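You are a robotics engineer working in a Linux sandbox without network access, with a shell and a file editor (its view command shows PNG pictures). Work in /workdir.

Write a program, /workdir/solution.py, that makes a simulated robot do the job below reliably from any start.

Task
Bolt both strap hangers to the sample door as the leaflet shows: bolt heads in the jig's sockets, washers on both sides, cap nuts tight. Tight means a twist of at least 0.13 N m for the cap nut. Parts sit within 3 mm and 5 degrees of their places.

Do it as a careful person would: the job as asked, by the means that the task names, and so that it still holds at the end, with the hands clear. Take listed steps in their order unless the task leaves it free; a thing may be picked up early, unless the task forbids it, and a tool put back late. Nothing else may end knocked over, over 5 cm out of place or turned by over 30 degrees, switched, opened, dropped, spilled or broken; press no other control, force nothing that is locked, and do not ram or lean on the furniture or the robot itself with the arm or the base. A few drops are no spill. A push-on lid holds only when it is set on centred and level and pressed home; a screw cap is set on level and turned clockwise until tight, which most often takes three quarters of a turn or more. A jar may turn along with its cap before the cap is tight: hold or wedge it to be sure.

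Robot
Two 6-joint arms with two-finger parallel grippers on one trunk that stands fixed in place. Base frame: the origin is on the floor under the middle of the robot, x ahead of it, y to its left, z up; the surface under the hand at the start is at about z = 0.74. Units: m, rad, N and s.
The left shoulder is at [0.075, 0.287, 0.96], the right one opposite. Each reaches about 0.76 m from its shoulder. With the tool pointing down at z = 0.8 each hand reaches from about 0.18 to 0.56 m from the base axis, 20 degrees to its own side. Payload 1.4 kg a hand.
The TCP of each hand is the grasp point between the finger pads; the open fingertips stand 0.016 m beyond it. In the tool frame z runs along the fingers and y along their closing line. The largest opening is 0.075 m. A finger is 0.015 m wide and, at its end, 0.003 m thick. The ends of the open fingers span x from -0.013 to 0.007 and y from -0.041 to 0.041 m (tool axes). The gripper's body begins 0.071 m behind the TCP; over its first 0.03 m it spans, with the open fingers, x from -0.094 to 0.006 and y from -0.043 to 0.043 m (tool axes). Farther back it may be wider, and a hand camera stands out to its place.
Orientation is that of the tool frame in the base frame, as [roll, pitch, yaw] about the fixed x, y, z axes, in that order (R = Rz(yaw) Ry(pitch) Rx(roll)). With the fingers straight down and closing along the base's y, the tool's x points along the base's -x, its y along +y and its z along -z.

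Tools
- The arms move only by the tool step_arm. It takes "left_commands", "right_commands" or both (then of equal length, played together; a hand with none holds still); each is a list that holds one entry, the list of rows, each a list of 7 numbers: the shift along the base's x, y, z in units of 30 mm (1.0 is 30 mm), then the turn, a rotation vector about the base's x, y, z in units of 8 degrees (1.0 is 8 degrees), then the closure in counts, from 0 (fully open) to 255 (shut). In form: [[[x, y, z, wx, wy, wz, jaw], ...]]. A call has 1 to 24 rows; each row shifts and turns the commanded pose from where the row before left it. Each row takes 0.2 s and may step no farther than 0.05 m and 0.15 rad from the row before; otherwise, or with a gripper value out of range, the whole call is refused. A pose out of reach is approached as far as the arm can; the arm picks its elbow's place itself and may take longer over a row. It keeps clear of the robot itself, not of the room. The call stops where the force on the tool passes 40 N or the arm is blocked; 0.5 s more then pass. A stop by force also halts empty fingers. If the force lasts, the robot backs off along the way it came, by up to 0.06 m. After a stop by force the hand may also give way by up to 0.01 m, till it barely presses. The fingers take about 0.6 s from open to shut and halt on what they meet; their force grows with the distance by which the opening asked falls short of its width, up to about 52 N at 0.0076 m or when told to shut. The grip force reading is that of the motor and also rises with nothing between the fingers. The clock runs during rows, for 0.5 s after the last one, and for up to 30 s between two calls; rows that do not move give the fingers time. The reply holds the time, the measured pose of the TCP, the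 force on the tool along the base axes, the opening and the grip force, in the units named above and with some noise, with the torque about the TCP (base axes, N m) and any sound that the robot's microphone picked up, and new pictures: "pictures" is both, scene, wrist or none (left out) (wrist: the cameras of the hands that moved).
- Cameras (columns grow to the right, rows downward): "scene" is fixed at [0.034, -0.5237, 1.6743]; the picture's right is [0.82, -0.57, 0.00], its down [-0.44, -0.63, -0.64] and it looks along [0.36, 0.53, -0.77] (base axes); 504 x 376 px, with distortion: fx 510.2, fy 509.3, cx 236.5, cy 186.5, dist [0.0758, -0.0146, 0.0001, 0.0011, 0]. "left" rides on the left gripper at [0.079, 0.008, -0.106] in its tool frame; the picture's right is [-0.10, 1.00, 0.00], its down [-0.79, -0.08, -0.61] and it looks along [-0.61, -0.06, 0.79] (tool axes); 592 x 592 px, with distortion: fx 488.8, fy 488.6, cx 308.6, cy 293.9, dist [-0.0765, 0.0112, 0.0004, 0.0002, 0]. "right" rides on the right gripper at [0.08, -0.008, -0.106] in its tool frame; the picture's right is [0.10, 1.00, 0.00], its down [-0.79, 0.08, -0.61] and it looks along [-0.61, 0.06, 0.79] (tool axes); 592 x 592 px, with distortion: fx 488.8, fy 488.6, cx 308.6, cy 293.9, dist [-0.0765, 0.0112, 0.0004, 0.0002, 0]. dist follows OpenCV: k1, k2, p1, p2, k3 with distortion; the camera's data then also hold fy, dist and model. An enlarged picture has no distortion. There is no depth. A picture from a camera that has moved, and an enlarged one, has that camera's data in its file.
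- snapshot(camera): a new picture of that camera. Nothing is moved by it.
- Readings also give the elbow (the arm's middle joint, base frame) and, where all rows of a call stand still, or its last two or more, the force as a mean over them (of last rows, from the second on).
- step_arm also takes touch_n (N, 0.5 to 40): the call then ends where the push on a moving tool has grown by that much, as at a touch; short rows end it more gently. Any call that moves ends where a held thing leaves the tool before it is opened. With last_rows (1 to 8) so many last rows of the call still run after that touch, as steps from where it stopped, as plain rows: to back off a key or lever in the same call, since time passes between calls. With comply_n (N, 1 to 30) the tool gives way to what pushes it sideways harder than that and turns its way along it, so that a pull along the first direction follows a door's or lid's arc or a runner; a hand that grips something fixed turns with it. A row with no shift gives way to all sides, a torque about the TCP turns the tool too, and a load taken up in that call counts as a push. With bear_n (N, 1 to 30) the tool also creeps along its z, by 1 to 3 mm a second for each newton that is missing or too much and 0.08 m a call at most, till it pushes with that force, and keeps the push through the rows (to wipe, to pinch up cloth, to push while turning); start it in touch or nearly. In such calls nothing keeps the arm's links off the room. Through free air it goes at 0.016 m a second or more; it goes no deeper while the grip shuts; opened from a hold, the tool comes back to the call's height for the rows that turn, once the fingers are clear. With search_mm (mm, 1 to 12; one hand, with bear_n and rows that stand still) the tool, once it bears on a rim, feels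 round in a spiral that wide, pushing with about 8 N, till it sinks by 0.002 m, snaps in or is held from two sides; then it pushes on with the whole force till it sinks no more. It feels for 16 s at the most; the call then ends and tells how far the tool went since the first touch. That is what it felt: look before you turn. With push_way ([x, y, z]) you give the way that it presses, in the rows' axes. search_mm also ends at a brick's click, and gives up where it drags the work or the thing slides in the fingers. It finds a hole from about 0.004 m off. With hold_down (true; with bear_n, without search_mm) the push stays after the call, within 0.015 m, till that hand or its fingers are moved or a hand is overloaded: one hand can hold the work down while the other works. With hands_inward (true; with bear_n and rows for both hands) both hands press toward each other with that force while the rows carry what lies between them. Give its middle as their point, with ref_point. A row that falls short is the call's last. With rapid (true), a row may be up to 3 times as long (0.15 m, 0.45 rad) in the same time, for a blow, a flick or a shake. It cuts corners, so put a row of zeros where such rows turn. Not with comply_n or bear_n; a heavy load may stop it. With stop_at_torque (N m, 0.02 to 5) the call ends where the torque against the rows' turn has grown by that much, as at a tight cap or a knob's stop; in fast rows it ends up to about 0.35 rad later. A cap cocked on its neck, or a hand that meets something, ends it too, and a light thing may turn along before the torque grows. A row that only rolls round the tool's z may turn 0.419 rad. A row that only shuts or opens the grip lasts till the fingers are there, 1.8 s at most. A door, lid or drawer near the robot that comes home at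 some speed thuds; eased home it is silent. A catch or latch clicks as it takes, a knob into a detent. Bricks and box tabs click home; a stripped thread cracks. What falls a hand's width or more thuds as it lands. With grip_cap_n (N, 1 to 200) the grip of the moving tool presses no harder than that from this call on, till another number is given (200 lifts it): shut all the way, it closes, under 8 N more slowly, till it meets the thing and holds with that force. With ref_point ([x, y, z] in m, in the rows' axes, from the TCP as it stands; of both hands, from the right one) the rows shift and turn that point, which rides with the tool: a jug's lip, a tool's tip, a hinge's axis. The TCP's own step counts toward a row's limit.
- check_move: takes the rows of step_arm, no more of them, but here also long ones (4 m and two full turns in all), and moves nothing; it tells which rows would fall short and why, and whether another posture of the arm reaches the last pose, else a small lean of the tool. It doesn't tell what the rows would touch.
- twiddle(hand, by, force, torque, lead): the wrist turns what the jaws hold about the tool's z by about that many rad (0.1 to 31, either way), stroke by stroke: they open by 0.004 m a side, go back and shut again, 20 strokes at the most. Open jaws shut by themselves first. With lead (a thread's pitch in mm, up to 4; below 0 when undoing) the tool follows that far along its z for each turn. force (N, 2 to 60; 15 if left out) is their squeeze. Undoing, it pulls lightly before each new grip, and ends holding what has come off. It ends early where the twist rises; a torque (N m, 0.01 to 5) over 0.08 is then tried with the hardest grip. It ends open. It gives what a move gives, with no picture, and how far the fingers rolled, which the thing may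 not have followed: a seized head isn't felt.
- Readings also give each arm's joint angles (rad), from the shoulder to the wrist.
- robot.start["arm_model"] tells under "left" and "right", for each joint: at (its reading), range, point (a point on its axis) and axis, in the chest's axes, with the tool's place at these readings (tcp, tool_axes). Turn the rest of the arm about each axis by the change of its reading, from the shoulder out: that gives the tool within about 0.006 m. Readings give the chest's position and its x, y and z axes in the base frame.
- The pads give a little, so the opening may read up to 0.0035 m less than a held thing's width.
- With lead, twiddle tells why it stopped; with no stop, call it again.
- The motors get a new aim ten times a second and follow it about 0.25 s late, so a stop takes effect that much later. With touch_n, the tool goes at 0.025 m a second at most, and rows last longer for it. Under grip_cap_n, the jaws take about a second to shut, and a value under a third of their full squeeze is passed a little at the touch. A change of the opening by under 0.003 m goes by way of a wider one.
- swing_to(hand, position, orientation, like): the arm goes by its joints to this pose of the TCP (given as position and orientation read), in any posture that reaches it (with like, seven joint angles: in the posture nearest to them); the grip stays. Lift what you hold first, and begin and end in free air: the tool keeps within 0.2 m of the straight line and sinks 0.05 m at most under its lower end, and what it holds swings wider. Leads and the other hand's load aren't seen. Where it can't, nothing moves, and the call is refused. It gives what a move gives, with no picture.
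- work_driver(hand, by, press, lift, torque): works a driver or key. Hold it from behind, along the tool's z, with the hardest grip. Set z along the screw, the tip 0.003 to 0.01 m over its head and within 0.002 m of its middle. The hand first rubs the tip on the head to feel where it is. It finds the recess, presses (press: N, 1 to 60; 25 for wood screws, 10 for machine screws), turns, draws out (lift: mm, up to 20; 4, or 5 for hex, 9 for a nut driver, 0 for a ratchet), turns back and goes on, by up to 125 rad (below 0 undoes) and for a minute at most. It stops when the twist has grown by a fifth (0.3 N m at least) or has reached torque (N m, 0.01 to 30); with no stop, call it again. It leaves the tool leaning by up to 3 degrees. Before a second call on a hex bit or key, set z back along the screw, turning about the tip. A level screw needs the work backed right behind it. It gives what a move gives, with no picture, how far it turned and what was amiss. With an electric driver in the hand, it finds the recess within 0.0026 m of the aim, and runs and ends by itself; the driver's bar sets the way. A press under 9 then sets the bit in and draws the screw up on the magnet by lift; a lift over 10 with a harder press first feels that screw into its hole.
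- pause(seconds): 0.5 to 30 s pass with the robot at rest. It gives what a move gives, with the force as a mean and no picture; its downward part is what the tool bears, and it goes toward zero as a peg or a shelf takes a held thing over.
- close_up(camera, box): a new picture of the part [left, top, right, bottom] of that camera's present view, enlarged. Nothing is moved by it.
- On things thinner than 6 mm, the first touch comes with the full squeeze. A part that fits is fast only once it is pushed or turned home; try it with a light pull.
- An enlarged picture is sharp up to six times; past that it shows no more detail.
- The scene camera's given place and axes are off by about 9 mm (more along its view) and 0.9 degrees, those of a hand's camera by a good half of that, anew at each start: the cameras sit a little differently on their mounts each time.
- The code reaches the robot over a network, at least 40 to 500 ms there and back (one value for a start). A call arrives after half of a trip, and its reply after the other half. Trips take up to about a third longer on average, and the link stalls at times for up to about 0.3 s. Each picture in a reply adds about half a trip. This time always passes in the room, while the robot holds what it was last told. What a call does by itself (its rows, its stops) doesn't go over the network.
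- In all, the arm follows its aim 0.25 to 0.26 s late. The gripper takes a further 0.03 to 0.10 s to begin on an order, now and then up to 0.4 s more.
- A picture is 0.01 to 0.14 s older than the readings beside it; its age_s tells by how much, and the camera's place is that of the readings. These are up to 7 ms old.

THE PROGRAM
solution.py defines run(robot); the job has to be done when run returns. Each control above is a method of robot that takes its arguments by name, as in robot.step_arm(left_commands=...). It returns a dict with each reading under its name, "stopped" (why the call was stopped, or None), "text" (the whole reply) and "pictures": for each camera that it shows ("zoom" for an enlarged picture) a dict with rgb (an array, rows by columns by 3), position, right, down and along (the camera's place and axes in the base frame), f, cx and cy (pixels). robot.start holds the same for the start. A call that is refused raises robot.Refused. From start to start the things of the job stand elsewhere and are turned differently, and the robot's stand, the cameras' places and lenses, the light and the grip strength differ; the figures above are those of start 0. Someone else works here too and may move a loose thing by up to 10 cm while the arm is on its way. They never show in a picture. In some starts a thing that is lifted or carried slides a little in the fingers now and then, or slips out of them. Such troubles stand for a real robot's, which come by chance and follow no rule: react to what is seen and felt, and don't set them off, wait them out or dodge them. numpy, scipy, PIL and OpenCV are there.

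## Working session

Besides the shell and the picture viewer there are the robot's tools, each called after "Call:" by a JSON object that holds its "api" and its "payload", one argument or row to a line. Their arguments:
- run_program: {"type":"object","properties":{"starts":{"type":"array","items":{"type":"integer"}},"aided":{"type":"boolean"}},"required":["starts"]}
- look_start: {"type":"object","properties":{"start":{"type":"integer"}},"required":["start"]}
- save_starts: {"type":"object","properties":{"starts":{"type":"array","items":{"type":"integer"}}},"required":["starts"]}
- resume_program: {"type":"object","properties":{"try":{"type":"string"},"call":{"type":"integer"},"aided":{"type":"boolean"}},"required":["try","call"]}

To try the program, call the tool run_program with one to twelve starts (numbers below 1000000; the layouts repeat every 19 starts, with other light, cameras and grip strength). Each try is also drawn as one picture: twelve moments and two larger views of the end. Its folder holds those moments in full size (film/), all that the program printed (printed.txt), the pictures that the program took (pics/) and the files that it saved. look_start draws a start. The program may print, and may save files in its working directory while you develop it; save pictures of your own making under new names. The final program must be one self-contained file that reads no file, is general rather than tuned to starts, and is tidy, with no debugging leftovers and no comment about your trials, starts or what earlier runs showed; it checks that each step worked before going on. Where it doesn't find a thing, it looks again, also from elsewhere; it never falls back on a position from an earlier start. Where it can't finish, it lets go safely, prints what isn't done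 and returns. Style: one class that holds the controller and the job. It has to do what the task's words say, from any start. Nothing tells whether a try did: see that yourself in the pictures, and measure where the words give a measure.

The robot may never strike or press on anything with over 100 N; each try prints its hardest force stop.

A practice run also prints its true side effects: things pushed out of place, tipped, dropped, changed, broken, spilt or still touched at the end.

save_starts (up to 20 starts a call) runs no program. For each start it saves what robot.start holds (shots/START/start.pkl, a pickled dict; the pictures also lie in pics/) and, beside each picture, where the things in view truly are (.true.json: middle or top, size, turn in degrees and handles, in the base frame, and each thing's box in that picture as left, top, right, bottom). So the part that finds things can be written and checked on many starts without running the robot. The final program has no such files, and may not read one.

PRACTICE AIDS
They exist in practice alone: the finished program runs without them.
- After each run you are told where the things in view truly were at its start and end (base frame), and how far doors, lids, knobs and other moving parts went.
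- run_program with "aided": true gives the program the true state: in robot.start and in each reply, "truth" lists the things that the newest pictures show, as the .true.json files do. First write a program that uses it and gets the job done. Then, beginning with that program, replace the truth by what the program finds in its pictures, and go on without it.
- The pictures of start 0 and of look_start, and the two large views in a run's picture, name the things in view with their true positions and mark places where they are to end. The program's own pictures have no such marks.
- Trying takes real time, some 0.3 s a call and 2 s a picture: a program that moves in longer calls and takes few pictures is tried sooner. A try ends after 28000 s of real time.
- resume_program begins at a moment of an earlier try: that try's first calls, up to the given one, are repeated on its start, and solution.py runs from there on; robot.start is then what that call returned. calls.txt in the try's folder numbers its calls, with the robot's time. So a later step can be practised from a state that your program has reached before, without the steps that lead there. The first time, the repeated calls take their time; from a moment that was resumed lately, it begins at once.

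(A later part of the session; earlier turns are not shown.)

Call:
{"api": "run_program", "payload": {
  "starts": [0,3,12,1,20,21,22,23,24,25]
}}

```text
start 0: the program ran to its end; ended at 663 s after 492 calls; force stops 0; side effects: none; picture: runs/016_start0/film.png
truly, at the start (base frame, m): sample door middle [0.398, 0.349, 0.77], turned -89.0 degrees; strap hanger middle [0.697, 0.378, 0.756], turned 1.0 degrees; strap hanger middle [0.782, 0.379, 0.756], turned 1.0 degrees; door bolt middle [0.578, -0.137, 0.77], turned -77.0 degrees; black washer middle [0.519, -0.146, 0.762], turned -81.0 degrees; black washer middle [0.465, -0.155, 0.762], turned -81.0 degrees; door bolt middle [0.586, -0.184, 0.77], turned -90.0 degrees; black washer middle [0.527, -0.194, 0.762], turned -81.0 degrees; black washer middle [0.472, -0.203, 0.762], turned -81.0 degrees; door bolt middle [0.594, -0.232, 0.77], turned -67.0 degrees; black washer middle [0.534, -0.241, 0.762], turned -81.0 degrees; black washer middle [0.48, -0.25, 0.762], turned -81.0 degrees; door bolt middle [0.601, -0.279, 0.77], turned -83.0 degrees; black washer middle [0.542, -0.289, 0.762], turned -81.0 degrees; black washer middle [0.487, -0.297, 0.762], turned -81.0 degrees; cap nut middle [0.411, -0.164, 0.762], turned -81.0 degrees
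truly, at the end (base frame, m): sample door middle [0.429, 0.352, 0.77], turned -90.0 degrees; strap hanger middle [0.697, 0.378, 0.756], turned 1.0 degrees; strap hanger middle [0.782, 0.379, 0.756], turned 1.0 degrees; door bolt middle [0.594, -0.232, 0.77], turned -67.0 degrees; black washer middle [0.534, -0.241, 0.762], turned -81.0 degrees; black washer middle [0.48, -0.25, 0.762], turned -81.0 degrees; door bolt middle [0.601, -0.279, 0.77], turned -83.0 degrees; black washer middle [0.542, -0.289, 0.762], turned -81.0 degrees; black washer middle [0.487, -0.297, 0.762], turned -81.0 degrees; cap nut middle [0.411, -0.164, 0.762], turned -81.0 degrees; cap nut middle [0.426, -0.259, 0.762], turned -47.0 degrees; cap nut middle [0.433, -0.306, 0.762], turned -30.0 degrees; rest batten middle [0.741, 0.3, 0.751], turned -89.0 degrees; middle plank middle [0.538, -0.379, 0.747], turned -90.0 degrees; bolt board middle [0.506, -0.222, 0.752], turned -81.0 degrees; knob plank middle [0.542, -0.452, 0.747], turned -91.0 degrees
calls 492 clock 662.6 real 1077 cpu 92

start 3: the program ran to its end; ended at 680 s after 497 calls; force stops 0; side effects: none; picture: runs/016_start3/film.png
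truly, at the start (base frame, m): sample door middle [0.503, 0.385, 0.77], turned -85.0 degrees; strap hanger middle [0.675, 0.391, 0.756], turned 7.0 degrees; strap hanger middle [0.759, 0.401, 0.756], turned 7.0 degrees; door bolt middle [0.604, -0.142, 0.77], turned -84.0 degrees; black washer middle [0.544, -0.144, 0.762], turned -88.0 degrees; black washer middle [0.489, -0.145, 0.762], turned -88.0 degrees; door bolt middle [0.605, -0.19, 0.77], turned -97.0 degrees; black washer middle [0.545, -0.192, 0.762], turned -88.0 degrees; black washer middle [0.49, -0.193, 0.762], turned -88.0 degrees; door bolt middle [0.607, -0.238, 0.77], turned -74.0 degrees; black washer middle [0.547, -0.24, 0.762], turned -88.0 degrees; black washer middle [0.492, -0.241, 0.762], turned -88.0 degrees; door bolt middle [0.608, -0.286, 0.77], turned -90.0 degrees; black washer middle [0.548, -0.288, 0.762], turned -88.0 degrees; black washer middle [0.493, -0.289, 0.762], turned -88.0 degrees; cap nut middle [0.434, -0.147, 0.762], turned -88.0 degrees
truly, at the end (base frame, m): sample door middle [0.438, 0.347, 0.77], turned -89.0 degrees; strap hanger middle [0.675, 0.391, 0.756], turned 7.0 degrees; strap hanger middle [0.759, 0.401, 0.756], turned 7.0 degrees; door bolt middle [0.604, -0.142, 0.77], turned -84.0 degrees; black washer middle [0.544, -0.144, 0.762], turned -88.0 degrees; black washer middle [0.489, -0.145, 0.762], turned -88.0 degrees; door bolt middle [0.605, -0.19, 0.77], turned -97.0 degrees; black washer middle [0.545, -0.192, 0.762], turned -88.0 degrees; door bolt middle [0.607, -0.238, 0.77], turned -74.0 degrees; black washer middle [0.547, -0.24, 0.762], turned -88.0 degrees; black washer middle [0.492, -0.241, 0.762], turned -88.0 degrees; door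 bolt middle [0.608, -0.286, 0.77], turned -90.0 degrees; black washer middle [0.548, -0.288, 0.762], turned -88.0 degrees; black washer middle [0.493, -0.289, 0.762], turned -88.0 degrees; cap nut middle [0.434, -0.147, 0.762], turned -88.0 degrees; cap nut middle [0.436, -0.195, 0.762], turned -71.0 degrees
calls 497 clock 679.5 real 1064 cpu 93

start 12: the program ran to its end; ended at 747 s after 491 calls; force stops 0; side effects: none; picture: runs/016_start12/film.png
truly, at the start (base frame, m): sample door middle [0.451, 0.345, 0.77], turned -97.0 degrees; strap hanger middle [0.728, 0.39, 0.756], turned 23.0 degrees; strap hanger middle [0.806, 0.423, 0.756], turned 23.0 degrees; door bolt middle [0.57, -0.147, 0.77], turned -86.0 degrees; black washer middle [0.51, -0.146, 0.762], turned -90.0 degrees; black washer middle [0.455, -0.146, 0.762], turned -90.0 degrees; door bolt middle [0.57, -0.195, 0.77], turned -99.0 degrees; black washer middle [0.51, -0.194, 0.762], turned -90.0 degrees; black washer middle [0.455, -0.194, 0.762], turned -90.0 degrees; door bolt middle [0.57, -0.243, 0.77], turned -76.0 degrees; black washer middle [0.51, -0.242, 0.762], turned -90.0 degrees; black washer middle [0.455, -0.242, 0.762], turned -90.0 degrees; door bolt middle [0.569, -0.291, 0.77], turned -92.0 degrees; black washer middle [0.509, -0.29, 0.762], turned -90.0 degrees; black washer middle [0.454, -0.29, 0.762], turned -90.0 degrees; cap nut middle [0.4, -0.146, 0.762], turned -90.0 degrees
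truly, at the end (base frame, m): sample door middle [0.432, 0.35, 0.77], turned -90.0 degrees; strap hanger middle [0.728, 0.39, 0.756], turned 23.0 degrees; strap hanger middle [0.806, 0.423, 0.756], turned 23.0 degrees; door bolt middle [0.57, -0.147, 0.77], turned -86.0 degrees; black washer middle [0.51, -0.146, 0.762], turned -90.0 degrees; black washer middle [0.455, -0.146, 0.762], turned -90.0 degrees; door bolt middle [0.57, -0.195, 0.77], turned -99.0 degrees; black washer middle [0.51, -0.194, 0.762], turned -90.0 degrees; black washer middle [0.455, -0.194, 0.762], turned -90.0 degrees; door bolt middle [0.57, -0.243, 0.77], turned -76.0 degrees; black washer middle [0.51, -0.242, 0.762], turned -90.0 degrees; black washer middle [0.455, -0.242, 0.762], turned -90.0 degrees; door bolt middle [0.569, -0.291, 0.77], turned -92.0 degrees; black washer middle [0.509, -0.29, 0.762], turned -90.0 degrees; black washer middle [0.454, -0.29, 0.762], turned -90.0 degrees; cap nut middle [0.4, -0.146, 0.762], turned -90.0 degrees
calls 491 clock 746.6 real 1127 cpu 92

start 1: the program ran to its end; ended at 632 s after 401 calls; force stops 0; side effects: none; picture: runs/016_start1/film.png
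truly, at the start (base frame, m): sample door middle [0.406, 0.348, 0.77], turned -103.0 degrees; strap hanger middle [0.68, 0.39, 0.756], turned -4.0 degrees; strap hanger middle [0.764, 0.384, 0.756], turned -4.0 degrees; door bolt middle [0.565, -0.111, 0.77], turned -76.0 degrees; black washer middle [0.506, -0.122, 0.762], turned -80.0 degrees; black washer middle [0.452, -0.131, 0.762], turned -80.0 degrees; door bolt middle [0.573, -0.159, 0.77], turned -89.0 degrees; black washer middle [0.514, -0.169, 0.762], turned -80.0 degrees; black washer middle [0.46, -0.178, 0.762], turned -80.0 degrees; door bolt middle [0.582, -0.206, 0.77], turned -66.0 degrees; black washer middle [0.522, -0.216, 0.762], turned -80.0 degrees; black washer middle [0.468, -0.226, 0.762], turned -80.0 degrees; door bolt middle [0.59, -0.253, 0.77], turned -82.0 degrees; black washer middle [0.531, -0.264, 0.762], turned -80.0 degrees; black washer middle [0.476, -0.273, 0.762], turned -80.0 degrees; cap nut middle [0.398, -0.141, 0.762], turned -80.0 degrees
truly, at the end (base frame, m): sample door middle [0.519, 0.054, 0.787], turned -90.0 degrees; strap hanger middle [0.313, 0.026, 0.75], turned -34.0 degrees; strap hanger middle [0.764, 0.384, 0.756], turned -4.0 degrees; door bolt middle [0.533, 0.155, 0.78], turned -30.0 degrees; door bolt middle [0.593, 0.155, 0.78], turned -30.0 degrees; black washer middle [0.514, -0.169, 0.762], turned -80.0 degrees; black washer middle [0.46, -0.178, 0.762], turned -80.0 degrees; door bolt middle [0.533, -0.045, 0.78], turned -30.0 degrees; black washer middle [0.522, -0.216, 0.762], turned -80.0 degrees; black washer middle [0.468, -0.226, 0.762], turned -80.0 degrees; door bolt middle [0.593, -0.045, 0.78], turned -90.0 degrees; cap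 nut middle [0.398, -0.14, 0.762], turned -80.0 degrees; cap nut middle [0.406, -0.188, 0.762], turned -63.0 degrees; cap nut middle [0.414, -0.235, 0.762], turned -46.0 degrees; cap nut middle [0.422, -0.282, 0.762], turned -29.0 degrees; bolt board middle [0.494, -0.197, 0.752], turned -80.0 degrees
answer
Refused: row 1 steps farther than a row can; nothing moved

calls 401 clock 631.0 real 934 cpu 83

start 20: the program ran to its end; ended at 880 s after 558 calls; force stops 0; side effects: hg hanger0 is still touched; picture: runs/016_start20/film.png
truly, at the start (base frame, m): sample door middle [0.406, 0.348, 0.77], turned -103.0 degrees; strap hanger middle [0.68, 0.39, 0.756], turned -4.0 degrees; strap hanger middle [0.764, 0.384, 0.756], turned -4.0 degrees; door bolt middle [0.565, -0.111, 0.77], turned -76.0 degrees; black washer middle [0.506, -0.122, 0.762], turned -80.0 degrees; black washer middle [0.452, -0.131, 0.762], turned -80.0 degrees; door bolt middle [0.573, -0.159, 0.77], turned -89.0 degrees; black washer middle [0.514, -0.169, 0.762], turned -80.0 degrees; black washer middle [0.46, -0.178, 0.762], turned -80.0 degrees; door bolt middle [0.582, -0.206, 0.77], turned -66.0 degrees; black washer middle [0.522, -0.216, 0.762], turned -80.0 degrees; black washer middle [0.468, -0.226, 0.762], turned -80.0 degrees; door bolt middle [0.59, -0.253, 0.77], turned -82.0 degrees; black washer middle [0.531, -0.264, 0.762], turned -80.0 degrees; black washer middle [0.476, -0.273, 0.762], turned -80.0 degrees; cap nut middle [0.398, -0.141, 0.762], turned -80.0 degrees
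truly, at the end (base frame, m): sample door middle [0.666, 0.009, 0.795], turned -90.0 degrees; strap hanger middle [0.272, -0.366, 0.979], turned -90.0 degrees; strap hanger middle [0.764, 0.384, 0.756], turned -4.0 degrees; door bolt middle [0.565, 0.142, 0.762], turned -28.0 degrees; door bolt middle [0.611, 0.141, 0.763], turned 111.0 degrees; black washer middle [0.514, -0.169, 0.762], turned -80.0 degrees; black washer middle [0.46, -0.178, 0.762], turned -80.0 degrees; door bolt middle [0.554, -0.057, 0.765], turned 104.0 degrees; black washer middle [0.522, -0.216, 0.762], turned -80.0 degrees; black washer middle [0.468, -0.226, 0.762], turned -80.0 degrees; black washer middle [0.564, -0.062, 0.762], turned -177.0 degrees; cap nut middle [0.397, -0.141, 0.762], turned -80.0 degrees; cap nut middle [0.406, -0.188, 0.762], turned -63.0 degrees; cap nut middle [0.414, -0.235, 0.762], turned -46.0 degrees; cap nut middle [0.422, -0.282, 0.762], turned -29.0 degrees; rest batten middle [0.716, 0.308, 0.751], turned -94.0 degrees
raise RuntimeError(f"a {part.kind} could not be fitted")
RuntimeError: a hanger could not be fitted

calls 558 clock 879.1 real 1330 cpu 96

start 21: the program ran to its end; ended at 814 s after 554 calls; force stops 0; side effects: none; picture: runs/016_start21/film.png
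truly, at the start (base frame, m): sample door middle [0.446, 0.341, 0.77], turned -97.0 degrees; strap hanger middle [0.711, 0.419, 0.756], turned 3.0 degrees; strap hanger middle [0.795, 0.424, 0.756], turned 3.0 degrees; door bolt middle [0.495, -0.124, 0.77], turned -77.0 degrees; black washer middle [0.436, -0.133, 0.762], turned -81.0 degrees; black washer middle [0.382, -0.142, 0.762], turned -81.0 degrees; door bolt middle [0.503, -0.171, 0.77], turned -90.0 degrees; black washer middle [0.444, -0.181, 0.762], turned -81.0 degrees; black washer middle [0.39, -0.19, 0.762], turned -81.0 degrees; door bolt middle [0.511, -0.218, 0.77], turned -67.0 degrees; black washer middle [0.452, -0.228, 0.762], turned -81.0 degrees; black washer middle [0.397, -0.237, 0.762], turned -81.0 degrees; door bolt middle [0.519, -0.266, 0.77], turned -83.0 degrees; black washer middle [0.46, -0.276, 0.762], turned -81.0 degrees; black washer middle [0.405, -0.285, 0.762], turned -81.0 degrees; cap nut middle [0.328, -0.151, 0.762], turned -81.0 degrees
truly, at the end (base frame, m): sample door middle [0.519, 0.054, 0.787], turned -90.0 degrees; strap hanger middle [0.607, -0.044, 0.779], turned -90.0 degrees; strap hanger middle [0.824, 0.428, 0.756], turned 23.0 degrees; black washer middle [0.444, -0.181, 0.762], turned -81.0 degrees; black washer middle [0.389, -0.19, 0.762], turned -81.0 degrees; door bolt middle [0.533, -0.045, 0.78], turned -30.0 degrees; black washer middle [0.451, -0.228, 0.762], turned -81.0 degrees; black washer middle [0.397, -0.237, 0.762], turned -81.0 degrees; door bolt middle [0.593, -0.045, 0.78], turned -90.0 degrees; cap nut middle [0.327, -0.151, 0.762], turned -81.0 degrees; cap nut middle [0.335, -0.199, 0.762], turned -64.0 degrees; cap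 nut middle [0.343, -0.246, 0.762], turned -47.0 degrees; cap nut middle [0.351, -0.293, 0.762], turned -30.0 degrees; bolt board middle [0.423, -0.208, 0.752], turned -81.0 degrees; rest batten middle [0.758, 0.343, 0.751], turned -87.0 degrees; middle plank middle [0.538, -0.379, 0.747], turned -90.0 degrees
answer
Refused: row 1 steps farther than a row can; nothing moved

calls 556 clock 813.1 real 1252 cpu 93

start 22: the program ran to its end; ended at 1012 s after 662 calls; force stops 0; side effects: none; picture: runs/016_start22/film.png
truly, at the start (base frame, m): sample door middle [0.503, 0.385, 0.77], turned -85.0 degrees; strap hanger middle [0.675, 0.391, 0.756], turned 7.0 degrees; strap hanger middle [0.759, 0.401, 0.756], turned 7.0 degrees; door bolt middle [0.604, -0.142, 0.77], turned -84.0 degrees; black washer middle [0.544, -0.144, 0.762], turned -88.0 degrees; black washer middle [0.489, -0.145, 0.762], turned -88.0 degrees; door bolt middle [0.605, -0.19, 0.77], turned -97.0 degrees; black washer middle [0.545, -0.192, 0.762], turned -88.0 degrees; black washer middle [0.49, -0.193, 0.762], turned -88.0 degrees; door bolt middle [0.607, -0.238, 0.77], turned -74.0 degrees; black washer middle [0.547, -0.24, 0.762], turned -88.0 degrees; black washer middle [0.492, -0.241, 0.762], turned -88.0 degrees; door bolt middle [0.608, -0.286, 0.77], turned -90.0 degrees; black washer middle [0.548, -0.288, 0.762], turned -88.0 degrees; black washer middle [0.493, -0.289, 0.762], turned -88.0 degrees; cap nut middle [0.434, -0.147, 0.762], turned -88.0 degrees
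truly, at the end (base frame, m): sample door middle [0.519, 0.053, 0.787], turned -90.0 degrees; strap hanger middle [0.607, -0.045, 0.779], turned -90.0 degrees; strap hanger middle [0.788, 0.409, 0.756], turned 59.0 degrees; door bolt middle [0.533, 0.154, 0.78], turned -30.0 degrees; black washer middle [0.544, -0.144, 0.762], turned -88.0 degrees; door bolt middle [0.593, 0.154, 0.78], turned -30.0 degrees; black washer middle [0.545, -0.192, 0.762], turned -88.0 degrees; door bolt middle [0.533, -0.046, 0.78], turned -30.0 degrees; black washer middle [0.547, -0.24, 0.762], turned -88.0 degrees; black washer middle [0.492, -0.241, 0.762], turned -88.0 degrees; door bolt middle [0.593, -0.046, 0.78], turned -90.0 degrees; cap nut middle [0.434, -0.147, 0.762], turned -88.0 degrees; cap nut middle [0.435, -0.195, 0.762], turned -71.0 degrees; cap nut middle [0.437, -0.243, 0.762], turned -54.0 degrees; cap nut middle [0.438, -0.291, 0.762], turned -37.0 degrees; rest batten middle [0.745, 0.33, 0.751], turned -85.0 degrees
 raise RuntimeError(f"a {thing.kind} is not to be found")
RuntimeError: a hanger is not to be found

calls 662 clock 1011.2 real 1620 cpu 135

start 23: the program ran to its end; ended at 1687 s after 1177 calls; force stops 0; side effects: none; picture: runs/016_start23/film.png
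truly, at the start (base frame, m): sample door middle [0.529, 0.354, 0.77], turned -92.0 degrees; strap hanger middle [0.702, 0.385, 0.756], turned 12.0 degrees; strap hanger middle [0.785, 0.403, 0.756], turned 12.0 degrees; door bolt middle [0.577, -0.16, 0.77], turned -87.0 degrees; black washer middle [0.517, -0.159, 0.762], turned -91.0 degrees; black washer middle [0.462, -0.158, 0.762], turned -91.0 degrees; door bolt middle [0.576, -0.208, 0.77], turned -100.0 degrees; black washer middle [0.516, -0.207, 0.762], turned -91.0 degrees; black washer middle [0.461, -0.206, 0.762], turned -91.0 degrees; door bolt middle [0.576, -0.256, 0.77], turned -77.0 degrees; black washer middle [0.516, -0.255, 0.762], turned -91.0 degrees; black washer middle [0.461, -0.254, 0.762], turned -91.0 degrees; door bolt middle [0.575, -0.304, 0.77], turned -93.0 degrees; black washer middle [0.515, -0.303, 0.762], turned -91.0 degrees; black washer middle [0.46, -0.302, 0.762], turned -91.0 degrees; cap nut middle [0.407, -0.157, 0.762], turned -91.0 degrees
truly, at the end (base frame, m): sample door middle [0.518, 0.056, 0.787], turned -90.0 degrees; strap hanger middle [0.607, -0.044, 0.779], turned -90.0 degrees; strap hanger middle [0.816, 0.428, 0.756], turned 71.0 degrees; door bolt middle [0.533, 0.155, 0.78], turned -30.0 degrees; black washer middle [0.517, -0.159, 0.762], turned -91.0 degrees; door bolt middle [0.593, 0.155, 0.78], turned -30.0 degrees; black washer middle [0.516, -0.207, 0.762], turned -91.0 degrees; door bolt middle [0.533, -0.045, 0.78], turned -30.0 degrees; black washer middle [0.515, -0.255, 0.762], turned -91.0 degrees; door bolt middle [0.593, -0.045, 0.78], turned -90.0 degrees; cap nut middle [0.407, -0.157, 0.762], turned -91.0 degrees; cap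 nut middle [0.406, -0.205, 0.762], turned -74.0 degrees; cap nut middle [0.405, -0.253, 0.762], turned -57.0 degrees; cap nut middle [0.405, -0.301, 0.762], turned -40.0 degrees; rest batten middle [0.771, 0.345, 0.751], turned -85.0 degrees; bolt board middle [0.491, -0.231, 0.752], turned -91.0 degrees
 raise RuntimeError(f"a {thing.kind} is not to be found")
RuntimeError: a hanger is not to be found

calls 1177 clock 1686.6 real 2584 cpu 168

start 24: the program ran to its end; ended at 1485 s after 1043 calls; force stops 0; side effects: none; picture: runs/016_start24/film.png
truly, at the start (base frame, m): sample door middle [0.517, 0.341, 0.77], turned -96.0 degrees; strap hanger middle [0.709, 0.389, 0.756], turned -3.0 degrees; door bolt middle [0.546, -0.126, 0.77], turned -81.0 degrees; black washer middle [0.486, -0.131, 0.762], turned -85.0 degrees; black washer middle [0.431, -0.136, 0.762], turned -85.0 degrees; door bolt middle [0.55, -0.174, 0.77], turned -94.0 degrees; black washer middle [0.49, -0.179, 0.762], turned -85.0 degrees; black washer middle [0.435, -0.184, 0.762], turned -85.0 degrees; door bolt middle [0.554, -0.222, 0.77], turned -71.0 degrees; black washer middle [0.494, -0.227, 0.762], turned -85.0 degrees; black washer middle [0.44, -0.232, 0.762], turned -85.0 degrees; door bolt middle [0.558, -0.27, 0.77], turned -87.0 degrees; black washer middle [0.499, -0.275, 0.762], turned -85.0 degrees; black washer middle [0.444, -0.28, 0.762], turned -85.0 degrees; cap nut middle [0.376, -0.141, 0.762], turned -85.0 degrees; cap nut middle [0.381, -0.189, 0.762], turned -68.0 degrees
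truly, at the end (base frame, m): sample door middle [0.58, 0.031, 0.807], turned -90.0 degrees; strap hanger middle [0.734, 0.367, 0.76], turned 47.0 degrees; strap hanger middle [0.798, 0.386, 0.756], turned 2.0 degrees; door bolt middle [0.553, 0.143, 0.767], turned 152.0 degrees; black washer middle [0.613, 0.16, 0.759], turned -133.0 degrees; door bolt middle [0.57, 0.157, 0.767], turned -100.0 degrees; black washer middle [0.49, -0.179, 0.762], turned -85.0 degrees; black washer middle [0.435, -0.184, 0.762], turned -85.0 degrees; black washer middle [0.494, -0.227, 0.762], turned -85.0 degrees; black washer middle [0.439, -0.232, 0.762], turned -85.0 degrees; black washer middle [0.62, -0.057, 0.761], turned -162.0 degrees; black washer middle [0.562, -0.063, 0.764], turned -144.0 degrees; cap nut middle [0.376, -0.141, 0.762], turned -85.0 degrees; cap nut middle [0.381, -0.189, 0.762], turned -68.0 degrees; cap nut middle [0.385, -0.237, 0.762], turned -51.0 degrees; cap nut middle [0.389, -0.284, 0.762], turned -34.0 degrees
raise RuntimeError(f"a {part.kind} could not be fitted")
RuntimeError: a hanger could not be fitted

calls 1043 clock 1485.2 real 2239 cpu 148

start 25: the program ran to its end; ended at 801 s after 511 calls; force stops 0; side effects: none; picture: runs/016_start25/film.png
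truly, at the start (base frame, m): sample door middle [0.438, 0.361, 0.77], turned -100.0 degrees; strap hanger middle [0.707, 0.423, 0.756], turned 1.0 degrees; strap hanger middle [0.792, 0.424, 0.756], turned 1.0 degrees; door bolt middle [0.497, -0.131, 0.77], turned -83.0 degrees; black washer middle [0.437, -0.134, 0.762], turned -87.0 degrees; black washer middle [0.382, -0.137, 0.762], turned -87.0 degrees; door bolt middle [0.499, -0.179, 0.77], turned -96.0 degrees; black washer middle [0.439, -0.182, 0.762], turned -87.0 degrees; black washer middle [0.384, -0.185, 0.762], turned -87.0 degrees; door bolt middle [0.502, -0.227, 0.77], turned -73.0 degrees; black washer middle [0.442, -0.23, 0.762], turned -87.0 degrees; black washer middle [0.387, -0.233, 0.762], turned -87.0 degrees; door bolt middle [0.504, -0.275, 0.77], turned -89.0 degrees; black washer middle [0.444, -0.278, 0.762], turned -87.0 degrees; black washer middle [0.389, -0.281, 0.762], turned -87.0 degrees; cap nut middle [0.327, -0.14, 0.762], turned -87.0 degrees
truly, at the end (base frame, m): sample door middle [0.519, 0.054, 0.787], turned -90.0 degrees; strap hanger middle [0.607, -0.044, 0.779], turned -90.0 degrees; strap hanger middle [0.829, 0.432, 0.756], turned 47.0 degrees; door bolt middle [0.533, 0.155, 0.78], turned -30.0 degrees; door bolt middle [0.593, 0.155, 0.78], turned -30.0 degrees; black washer middle [0.439, -0.182, 0.762], turned -87.0 degrees; black washer middle [0.384, -0.184, 0.762], turned -87.0 degrees; door bolt middle [0.533, -0.045, 0.78], turned -30.0 degrees; black washer middle [0.442, -0.229, 0.762], turned -87.0 degrees; black washer middle [0.387, -0.232, 0.762], turned -87.0 degrees; door bolt middle [0.593, -0.045, 0.78], turned -90.0 degrees; cap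 nut middle [0.327, -0.139, 0.762], turned -87.0 degrees; cap nut middle [0.329, -0.187, 0.762], turned -70.0 degrees; cap nut middle [0.332, -0.235, 0.762], turned -53.0 degrees; cap nut middle [0.334, -0.283, 0.762], turned -36.0 degrees; bolt board middle [0.415, -0.207, 0.752], turned -87.0 degrees
 raise RuntimeError(f"a {thing.kind} is not to be found")
RuntimeError: a hanger is not to be found

calls 511 clock 800.8 real 1182 cpu 109
```

```bash
cd /workdir && for s in 1 20 21 22 23 24 25; do echo "== $s"; grep -E "RESULT|sunk|LAID|SETBACK|FAILED|CHECKPOINT|thud|Error|Refused" runs/016_start$s/log.txt | cut -c1-130 | awk '/sunk/{n++; next} {print (n?"("n" sunk) ":"") $0; n=0}' | grep -v "RESULT bolt True\|RESULT washer True" ; done
```

```text
== 1
163 263s CHECKPOINT bolts
268 422s CHECKPOINT washers
276 433s SETBACK the left arm was stopped: stopped in row 7 (left hand): the held thing left the tool; the commanded pose is now t
(1 sunk) 342 520s RESULT door True [ 0.99 -0.86  0.14  0.04  0.1   0.11]
344 520s CHECKPOINT door
368 565s LAID [ 0.86 -2.71  0.01 -0.01 -0.01  4.11]
387 599s RESULT hanger False [-0.   -0.    0.04  0.    0.01 -0.  ]
390 609s SETBACK a hanger is not where it was
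401 631s FAILED Traceback (most recent call last):
Refused: row 1 steps farther than a row can; nothing moved
401 631s CHECKPOINT end
== 20
165 264s CHECKPOINT bolts
271 426s CHECKPOINT washers
(1 sunk) 397 597s RESULT door False [-0.  0.  0.  0.  0.  0.]
399 597s CHECKPOINT door
422 640s LAID [ 0.51  0.82  0.02 -0.    0.    2.57]
448 682s RESULT hanger True [-1.79 -1.86 -0.24 -0.01 -0.06  1.08]
461 704s SETBACK the right arm was stopped: stopped in row 7 (right hand): the arm was blocked; the commanded pose is now the meas
494 778s LAID [0. 0. 0. 0. 0. 0.]
496 781s SETBACK a hanger is not where it was
523 824s LAID [0. 0. 0. 0. 0. 0.]
525 828s SETBACK a hanger is not where it was
552 871s LAID [0. 0. 0. 0. 0. 0.]
554 874s SETBACK a hanger is not where it was
558 879s FAILED Traceback (most recent call last):
    raise RuntimeError(f"a {part.kind} could not be fitted")
RuntimeError: a hanger could not be fitted
558 879s CHECKPOINT end
== 21
130 216s CHECKPOINT bolts
230 372s CHECKPOINT washers
(1 sunk) 420 592s RESULT door True [ 1.22 -0.81  0.17  0.05  0.22  0.06]
422 592s CHECKPOINT door
447 639s LAID [ 1.98  0.51  0.02 -0.01 -0.    3.57]
474 683s RESULT hanger True [-0.24 -0.8   0.05  0.12 -0.    0.66]
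(1 sunk) 527 765s RESULT hanger True [ 0.24  0.67  0.23  0.05 -0.12  0.15]
547 798s SETBACK the left arm was stopped: stopped in row 24 (left hand): the arm was blocked; the commanded pose is now the measu
556 813s FAILED Traceback (most recent call last):
    raise RuntimeError(f"the {arm.name} arm was stopped: {reply['stopped']}")
RuntimeError: the left arm was stopped: stopped in row 24 (left hand): the arm was blocked; the commanded pose is now the measured
Refused: row 1 steps farther than a row can; nothing moved
556 813s CHECKPOINT end
== 22
166 259s CHECKPOINT bolts
284 439s CHECKPOINT washers
(1 sunk) 362 537s RESULT door True [ 0.94 -0.75  0.15  0.08  0.12  0.05]
364 537s CHECKPOINT door
390 583s LAID [ 3.27  0.72 -0.05  0.   -0.    5.93]
411 618s RESULT hanger True [-1.27 -1.2  -0.04  0.1  -0.02  0.67]
(1 sunk) 542 780s RESULT hanger True [ 0.6   0.37  0.47  0.11 -0.24 -0.06]
555 804s SETBACK the left arm was stopped: stopped in row 7 (left hand): the arm was blocked; the commanded pose is now the measur
556 808s   move left 6 miss mrad [  1.25 -12.69 -33.21 -53.35  -4.26   3.92] mm [11.47  4.25 34.76] heard: thud
597 881s LAID [0. 0. 0. 0. 0. 0.]
599 885s SETBACK a hanger is not where it was
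646 977s LAID [0. 0. 0. 0. 0. 0.]
648 980s SETBACK a hanger is not where it was
662 1011s FAILED Traceback (most recent call last):
    raise RuntimeError(f"a {part.kind} is not where it was")
RuntimeError: a hanger is not where it was
    raise RuntimeError(f"a {thing.kind} is not to be found")
RuntimeError: a hanger is not to be found
662 1011s CHECKPOINT end
== 23
54 85s SETBACK the right arm was stopped: stopped in row 18 (right hand): the held thing left the tool; the commanded pose is now 
178 273s CHECKPOINT bolts
380 534s CHECKPOINT washers
(4 sunk) 885 1217s RESULT door True [-0.48  0.83  0.35  0.03  0.06 -0.02]
887 1217s CHECKPOINT door
911 1261s LAID [ 2.52  2.46 -0.06 -0.    0.01  4.76]
936 1301s RESULT hanger True [-1.48 -0.41 -0.01  0.1  -0.15 -0.62]
(2 sunk) 1077 1491s RESULT hanger True [ 0.29  0.57  0.4  -0.01 -0.17  0.4 ]
1091 1516s SETBACK the left arm was stopped: stopped in row 7 (left hand): the arm was blocked; the commanded pose is now the meas
1109 1551s SETBACK the left arm was stopped: stopped in row 7 (left hand): the arm was blocked; the commanded pose is now the meas
1152 1633s LAID [0. 0. 0. 0. 0. 0.]
1154 1636s SETBACK a hanger is not where it was
1163 1650s SETBACK the left arm was stopped: stopped in row 15 (left hand): the arm was blocked; the commanded pose is now the mea
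1177 1687s FAILED Traceback (most recent call last):
    raise RuntimeError(f"the {arm.name} arm was stopped: {reply['stopped']}")
RuntimeError: the left arm was stopped: stopped in row 15 (left hand): the arm was blocked; the commanded pose is now the measured
    raise RuntimeError(f"a {thing.kind} is not to be found")
RuntimeError: a hanger is not to be found
1177 1687s CHECKPOINT end
== 24
(1 sunk) 132 191s RESULT bolt False [ 0.  0.  0. -0.  0. -0.]
175 258s CHECKPOINT bolts
(1 sunk) 255 372s RESULT washer False [ 0.  0.  0. -0.  0. -0.]
278 406s CHECKPOINT washers
(5 sunk) 839 1183s SETBACK a door does not go into its place
(1 sunk) 946 1313s RESULT door False [-0.  0.  0.  0. -0. -0.]
948 1313s CHECKPOINT door
962 1337s SETBACK the left arm was stopped: stopped in row 7 (left hand): the arm was blocked; the commanded pose is now the measu
979 1369s SETBACK the left arm was stopped: stopped in row 9 (left hand): the arm was blocked; the commanded pose is now the measu
1006 1418s SETBACK the left arm was stopped: stopped in row 9 (left hand): the arm was blocked; the commanded pose is now the meas
1036 1471s SETBACK the left arm was stopped: stopped in row 7 (left hand): the arm was blocked; the commanded pose is now the meas
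1043 1485s FAILED Traceback (most recent call last):
    raise RuntimeError(f"a {part.kind} could not be fitted")
RuntimeError: a hanger could not be fitted
1043 1485s CHECKPOINT end
== 25
136 211s CHECKPOINT bolts
244 372s CHECKPOINT washers
(1 sunk) 319 463s RESULT door True [ 1.19 -0.63  0.27 -0.    0.23 -0.06]
321 463s CHECKPOINT door
345 507s LAID [ 4.52 -0.66  0.02 -0.   -0.01  4.66]
368 545s RESULT hanger True [ 0.15  0.83 -0.03  0.14 -0.04 -0.94]
(1 sunk) 420 626s RESULT hanger True [ 0.29  0.38  0.38  0.   -0.18  0.39]
433 650s SETBACK the left arm was stopped: stopped in row 7 (left hand): the arm was blocked; the commanded pose is now the measur
453 686s SETBACK the left arm was stopped: stopped in row 7 (left hand): the arm was blocked; the commanded pose is now the measur
495 766s LAID [0. 0. 0. 0. 0. 0.]
497 770s SETBACK a hanger is not where it was
511 801s FAILED Traceback (most recent call last):
    raise RuntimeError(f"a {part.kind} is not where it was")
RuntimeError: a hanger is not where it was
    raise RuntimeError(f"a {thing.kind} is not to be found")
RuntimeError: a hanger is not to be found
511 801s CHECKPOINT end
```

```bash
cd /workdir && for s in 0 3 12; do echo "== $s"; grep -E "GRIP|SETBACK|FAILED|thud" runs/016_start$s/log.txt | cut -c1-150 | awk '/GRIP/{g=$0; next} {print g; print}'; grep SLID runs/016_start$s/log.txt | python -c "
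import sys,re
for l in sys.stdin:
    v=[float(x) for x in re.search(r'\[(.*)\]',l).group(1).split()]
    if max(map(abs,v))>1.2: print(l.strip())
"; done
```

```text
== 0
33 58s SLID [ 1.01 -0.21 -5.24 -0.28 -1.3   0.05] 0.0137
344 466s SLID [ 1.28  0.   -1.76  0.03 -2.17  0.1 ] 0.0137
== 3
64 100s SLID [ 1.47  0.34 -1.51  0.44 -2.43 -0.14] 0.0135
== 12
27 56s SLID [ 0.56  0.17 -6.    0.25 -0.93  0.14] 0.0139
130 208s SLID [ 1.26  0.   -0.32 -0.03 -1.89 -0.04] 0.0133
199 310s SLID [ 2.03  0.02 -0.76 -0.01 -2.74 -0.  ] 0.0133
278 429s SLID [ 1.43  0.04 -1.5   0.05 -2.51 -0.02] 0.0136
400 611s SLID [ 2.16  0.08 -0.64  0.08 -2.93 -0.07] 0.0133
```

```bash
cd /workdir && awk '$1>=271 && $1<=400' runs/016_start20/log.txt | grep -v pulse | cut -c1-190
```

```text
271 426s RESULT washer True [-0.36  0.1  -0.05 -0.15 -0.42  0.  ]
271 426s CHECKPOINT washers
271 426s PICK left door [403.53 350.36 739.95] [-13, 24]
271 426s   pic 271 left f1028 finger:0.87 table:0.71 washer:0.89[-0.,-0.2,-0.4]
272 430s   move left 14 miss mrad [ 3.86 -4.11  9.98  3.51 -3.16  7.06] mm [-4.25  1.43 -1.5 ]
273 430s   pic 273 left f489 finger:0.88 table:0.76 door:0.72[-0.1,0.3,0.,]
274 432s   move left 4 miss mrad [ 0.4  -4.7  14.    2.21  0.06  2.14] mm [-5.38 -0.75 -2.03]
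275 432s   pic 275 left f489 finger:0.89 table:0.78 door:0.66[0.2,0.1,0.,]
277 436s  trim 2 [ 4.9  0.4  0.9  0.1 -0.4  0.1] -> [ 0.2  0.1  1.3  0.2  0.6 -0.1]
278 436s  trim 0 [ 0.1  0.6  1.4  0.3  0.6 -0. ] -> [ 0.1  0.6  1.4  0.3  0.6 -0. ]
278 436s   pic 278 left f489 finger:0.90 table:0.78 door:0.64[,0.1,0.1,-0.1]
279 438s   lower [ 0.7 16.4  0.5  0.5 -0.6  0.4] gap 28.1 grip 0.1
279 438s  lower 5.6 got 5.5
279 438s  trim 0 [-0.8  0.1 -0.1  0.3  0.8 -0.1] -> [-0.8  0.1 -0.1  0.3  0.8 -0.1]
280 441s   set_jaws [-0.7  0.4  0.5 -1.1 -0.2  0.9] gap 13.9 grip 51.4
281 441s   pic 281 left f489 finger:0.91 table:0.76 door:0.69[-0.3,0.3,0.5]
282 444s   move left 7 miss mrad [-0.13  0.51  3.55 -7.37 -0.05  0.5 ] mm [ 0.31  0.04 -0.66]
282 444s  in hand [23.73 -0.16 54.75] tilt 0.2
284 450s   move left 26 miss mrad [ 0.71 -7.43  2.99  4.08 -1.05 -5.25] mm [-0.79  0.84  2.57]
285 450s   pic 285 left f489 finger:0.91 table:0.00(no) door:0.78[-0.,,0.1,-0.1]
286 455s   move right 16 miss mrad [-0.26 -6.    5.06  6.22  6.9  10.64] mm [-2.38 -1.62  0.63]
287 455s   pic 287 right f489 finger:0.57 table:0.88 door:0.73[,0.3,-0.5,0.2]
288 455s   pic 288 scene f1227 table:0.52 door:0.50[,0.4,-0.2,-0.,]
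289 458s   move left 4 miss mrad [-0.61 -3.81  7.18 -9.74 -2.89 -2.  ] mm [ 0.65 -0.27  0.32]
290 458s   pic 290 left f489 finger:0.88 table:0.00(no) door:0.67[0.,0.1,0.,]
291 458s   pic 291 right f489 finger:0.87 table:0.83 door:0.70[,0.4,-0.5,-0.,]
292 458s   pic 292 scene f1229 table:0.45 door:0.46[0.2,0.,0.2]
300 469s  trim 8 [-0.7  0.8 -0.8  0.2  0.3 -0.2] -> [-0.4  0.  -0.1  0.1  0.5 -0. ]
301 469s   pic 301 left f489 finger:0.89 table:0.00(no) door:0.64[,0.,,0.2,-0.,]
302 469s   pic 302 right f489 finger:0.88 table:0.83 door:0.69[,0.2,-0.7,-0.3]
303 469s   pic 303 scene f1229 table:0.49 door:0.46[0.1,0.1,0.2]
304 472s  trim 1 [-0.5  0.9 -0.3  0.3  0.6  0. ] -> [ 0.8 -0.   2.   0.2  0.4  0. ]
305 472s   pic 305 left f489 finger:0.87 table:0.00(no) door:0.75[,0.,,0.2,-0.1]
306 472s   pic 306 right f489 finger:0.88 table:0.83 door:0.69[,0.1,-0.2,-0.1]
307 472s  trim 0 [ 0.9 -0.1  2.   0.3  0.3  0.1] -> [ 0.9 -0.1  2.   0.3  0.3  0.1]
307 472s   pic 307 scene f1229 table:0.49 door:0.44[-0.1,0.,,0.1]
308 476s   lower [ 0.   4.   0.8 -8.5 -1.   0.1] gap 13.9 grip 50.7
309 477s   lower [-1.8 10.9 -0.2 -2.3 -0.2  0.3] gap 13.9 grip 51.2
310 479s   lower [-0.6  2.6 -0.2 -2.3  0.1  0.2] gap 13.9 grip 51.1
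310 479s  lower 9.5 got 7.9
311 479s sunk [ 1.52 -0.64 -4.94 -0.4  -0.62  0.04]
311 479s   pic 311 left f489 finger:0.85 table:0.00(no) door:0.74[,0.,,0.1,-0.,]
312 481s  trim 1 [-1.6  0.6  0.   0.4  0.6 -0. ] -> [-0.9  0.3 -0.3  0.3  0.5 -0. ]
313 482s   lower [  0.7   0.8   5.7 -33.7   0.7  -0.4] gap 13.9 grip 50.5
314 484s   lower [  0.2   3.3  -0.5 -19.5  -2.8  -0.2] gap 13.9 grip 51.1
315 486s   lower [-0.3  1.7  0.  -7.4 -3.5  0.3] gap 13.9 grip 51.7
315 486s  lower 9.0 got 0.7
316 486s   pic 316 left f489 finger:0.81 table:0.00(no) door:0.62[,0.1,-0.,,0.,]
317 486s   pic 317 right f489 finger:0.87 table:0.78 door:0.68[,0.,-0.3,-0.7]
318 486s   pic 318 scene f1229 table:0.56 door:0.51[,0.,,0.,-0.1]
322 494s  trim 4 [-13.6   7.1   0.    1.5   3.   -0.1] -> [-6.   3.3 -2.1  1.2  2.  -0.3]
323 496s   lower [  0.2   4.    0.1 -29.1  -0.1  -0.1] gap 13.9 grip 50.3
324 498s   lower [  0.7   1.8   1.3 -12.8  -3.6  -0.3] gap 13.9 grip 50.8
325 500s   lower [ -1.2   3.7  -1.4 -12.   -4.9  -0.1] gap 13.9 grip 51.2
325 500s  lower 9.0 got 1.1
326 500s   pic 326 left f489 finger:0.85 table:0.00(no) door:0.63[,0.,-0.,0.]
327 500s   pic 327 right f489 finger:0.86 table:0.80 door:0.67[,0.,-0.2,-0.3]
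328 500s   pic 328 scene f1229 table:0.59 door:0.47[,0.3,0.,-0.,]
332 508s  trim 4 [-18.2   9.4   0.    2.2   4.4  -0.4] -> [-11.5   2.1  -7.5   0.8   4.3   0.2]
333 510s   lower [  0.7   1.3  -0.  -32.7  -0.6  -0. ] gap 13.9 grip 50.8
334 512s   lower [  0.    8.9   0.6 -32.3   0.5   0.1] gap 13.9 grip 51.7
335 514s   lower [ -0.2  10.8  -0.1 -40.2  -0.8   0.5] gap 13.9 grip 51.0
335 514s  lower 9.0 got 2.7
336 514s   pic 336 left f489 finger:0.91 table:0.00(no) door:0.63[,0.,-0.,0.]
337 514s   pic 337 right f489 finger:0.86 table:0.83 door:0.63[-0.1,0.,,0.2]
338 514s   pic 338 scene f1229 table:0.58 door:0.40[-0.3,0.,-0.2]
342 522s  trim 4 [-34.2  14.6   0.    3.1   8.3  -0. ] -> [-12.6   7.1  -0.7   2.8   5.7   0.2]
343 524s   lower [ -1.2  10.9   0.4 -37.4  -0.6   0.1] gap 13.9 grip 51.1
344 526s   lower [  0.6   7.    0.1 -30.2   1.2  -0.3] gap 13.9 grip 51.2
345 528s   lower [ -0.6   3.7   0.8 -21.9  -3.1  -1.4] gap 13.9 grip 51.1
345 528s  lower 9.0 got 3.9
346 528s   pic 346 left f489 finger:0.91 table:0.00(no) door:0.65[,0.,-0.,0.]
347 528s   pic 347 right f489 finger:0.86 table:0.84 door:0.66[-0.1,0.1,0.3]
348 528s   pic 348 scene f1228 table:0.57 door:0.39(no)
352 536s  trim 4 [-31.3  16.9   0.    4.5   9.1   0.1] -> [-12.2   7.2   0.5   3.5   6.9   0.3]
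353 538s   lower [ -0.5   7.3   0.2 -39.9  -0.3   1. ] gap 13.9 grip 51.0
354 540s   lower [  0.2   3.6   1.3 -35.5  -1.   -1. ] gap 13.9 grip 51.1
355 541s   lower [ -1.3   5.   -0.1 -22.9 -16.    0.7] gap 13.9 grip 50.7
355 541s  lower 9.0 got -0.7
356 541s   pic 356 left f489 finger:0.91 table:0.00(no) door:0.64[0.,0.,0.]
357 541s   pic 357 right f489 finger:0.87 table:0.83 door:0.65[0.,0.1,0.3]
358 541s   pic 358 scene f1229 table:0.58 door:0.28(no)
362 550s  trim 4 [-35.   15.5   0.    5.   11.4  -0.1] -> [-12.9   7.5  -0.9   4.3   8.3   0.2]
363 552s   lower [  1.6  13.2   0.9 -37.1   0.2  -0.1] gap 13.9 grip 51.4
364 553s   lower [  0.1   1.6  -0.3 -28.5  -2.    0.4] gap 13.9 grip 50.9
365 555s   lower [ -1.1   1.6   0.3 -26.3  -9.   -0.1] gap 13.9 grip 50.9
365 555s  lower 9.0 got -0.4
366 555s   pic 366 left f489 finger:0.91 table:0.00(no) door:0.61[0.,0.,0.]
367 555s   pic 367 right f489 finger:0.86 table:0.82 door:0.65[-0.2,0.2,0.1]
368 555s   pic 368 scene f1229 table:0.55 door:0.34(no)
372 564s  trim 4 [-33.2  16.3   0.    6.   12.2  -0.1] -> [-21.9  12.8  -6.5   5.9  11.    0.2]
373 565s   lower [  1.2   7.5   0.5 -43.7  -0.5  -0. ] gap 13.9 grip 51.4
374 567s   lower [  0.4  10.4  -0.4 -47.1  -1.2   0.1] gap 13.9 grip 51.4
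375 569s   lower [ -0.    3.6   0.3 -22.8  -7.7   0.6] gap 13.9 grip 50.6
375 569s  lower 9.0 got -1.3
376 569s   pic 376 left f489 finger:0.91 table:0.00(no) door:0.61[,0.,-0.,-0.]
377 569s   pic 377 right f489 finger:0.84 table:0.83 door:0.64[,0.1,-0.1,0.2]
378 569s   pic 378 scene f1229 table:0.53 door:0.43[,0.,,0.1,-0.,]
382 578s  trim 4 [-45.7  24.3   0.    8.   15.5   0.1] -> [-29.   16.9 -12.    8.2  15.1   0.3]
383 580s   lower [ -0.1  10.1   0.4 -47.9  -0.9   0.1] gap 13.9 grip 51.1
384 582s   lower [  0.1  17.5  -0.2 -39.6   1.   -0. ] gap 13.9 grip 50.8
385 583s   lower [  0.2   5.6   0.5 -28.9  -2.4  -0.7] gap 13.9 grip 50.7
385 583s  lower 9.0 got 2.8
386 583s   pic 386 left f489 finger:0.85 table:0.00(no) door:0.60[,0.,-0.,-0.]
387 583s   pic 387 right f489 finger:0.86 table:0.83 door:0.64[-0.1,-0.1,0.1]
388 583s   pic 388 scene f1229 table:0.53 door:0.62[-0.,,0.1,-0.,]
389 587s   lower [  -0.4   78.7    1.7 -159.4  -29.4   17.3] gap 14.6 grip 50.6
390 588s   lower [   0.3   34.8    0.4 -116.8  -49.    12.4] gap 14.6 grip 51.6
391 590s   lower [  -0.5   58.7   -0.9 -136.   -31.1   16.4] gap 15.4 grip 51.6
391 590s  lower 60.6 got 31.0
392 590s   pic 392 right f489 finger:0.50 table:0.68 door:0.12(no)
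393 590s   pic 393 scene f1229 table:0.50 door:0.25(no)
394 593s   set_jaws [-0.5  0.9  0.9  3.  -2.9  7. ] gap 15.4 grip 50.8
395 595s   set_jaws [-2.3 -0.2  1.8 -2.5 -1.3  6.4] gap 26.2 grip 0.1
396 597s   move left 5 miss mrad [ 0.93 -3.42 12.75 -6.41  5.39  0.87] mm [-2.01  0.82 -2.05]
397 597s RESULT door False [-0.  0.  0.  0.  0.  0.]
397 597s   pic 397 left f489 finger:0.85 table:0.20(no) door:0.11(no)
398 597s   pic 398 right f489 finger:0.64 table:0.60 door:0.15(no)
399 597s CHECKPOINT door
399 597s   pic 399 scene f1231 table:0.48 door:0.31(no)
400 603s   move right 16 miss mrad [ 6.99  1.36  0.73  1.81 -1.85  5.71] mm [-0.11  2.2  -0.4 ]
```

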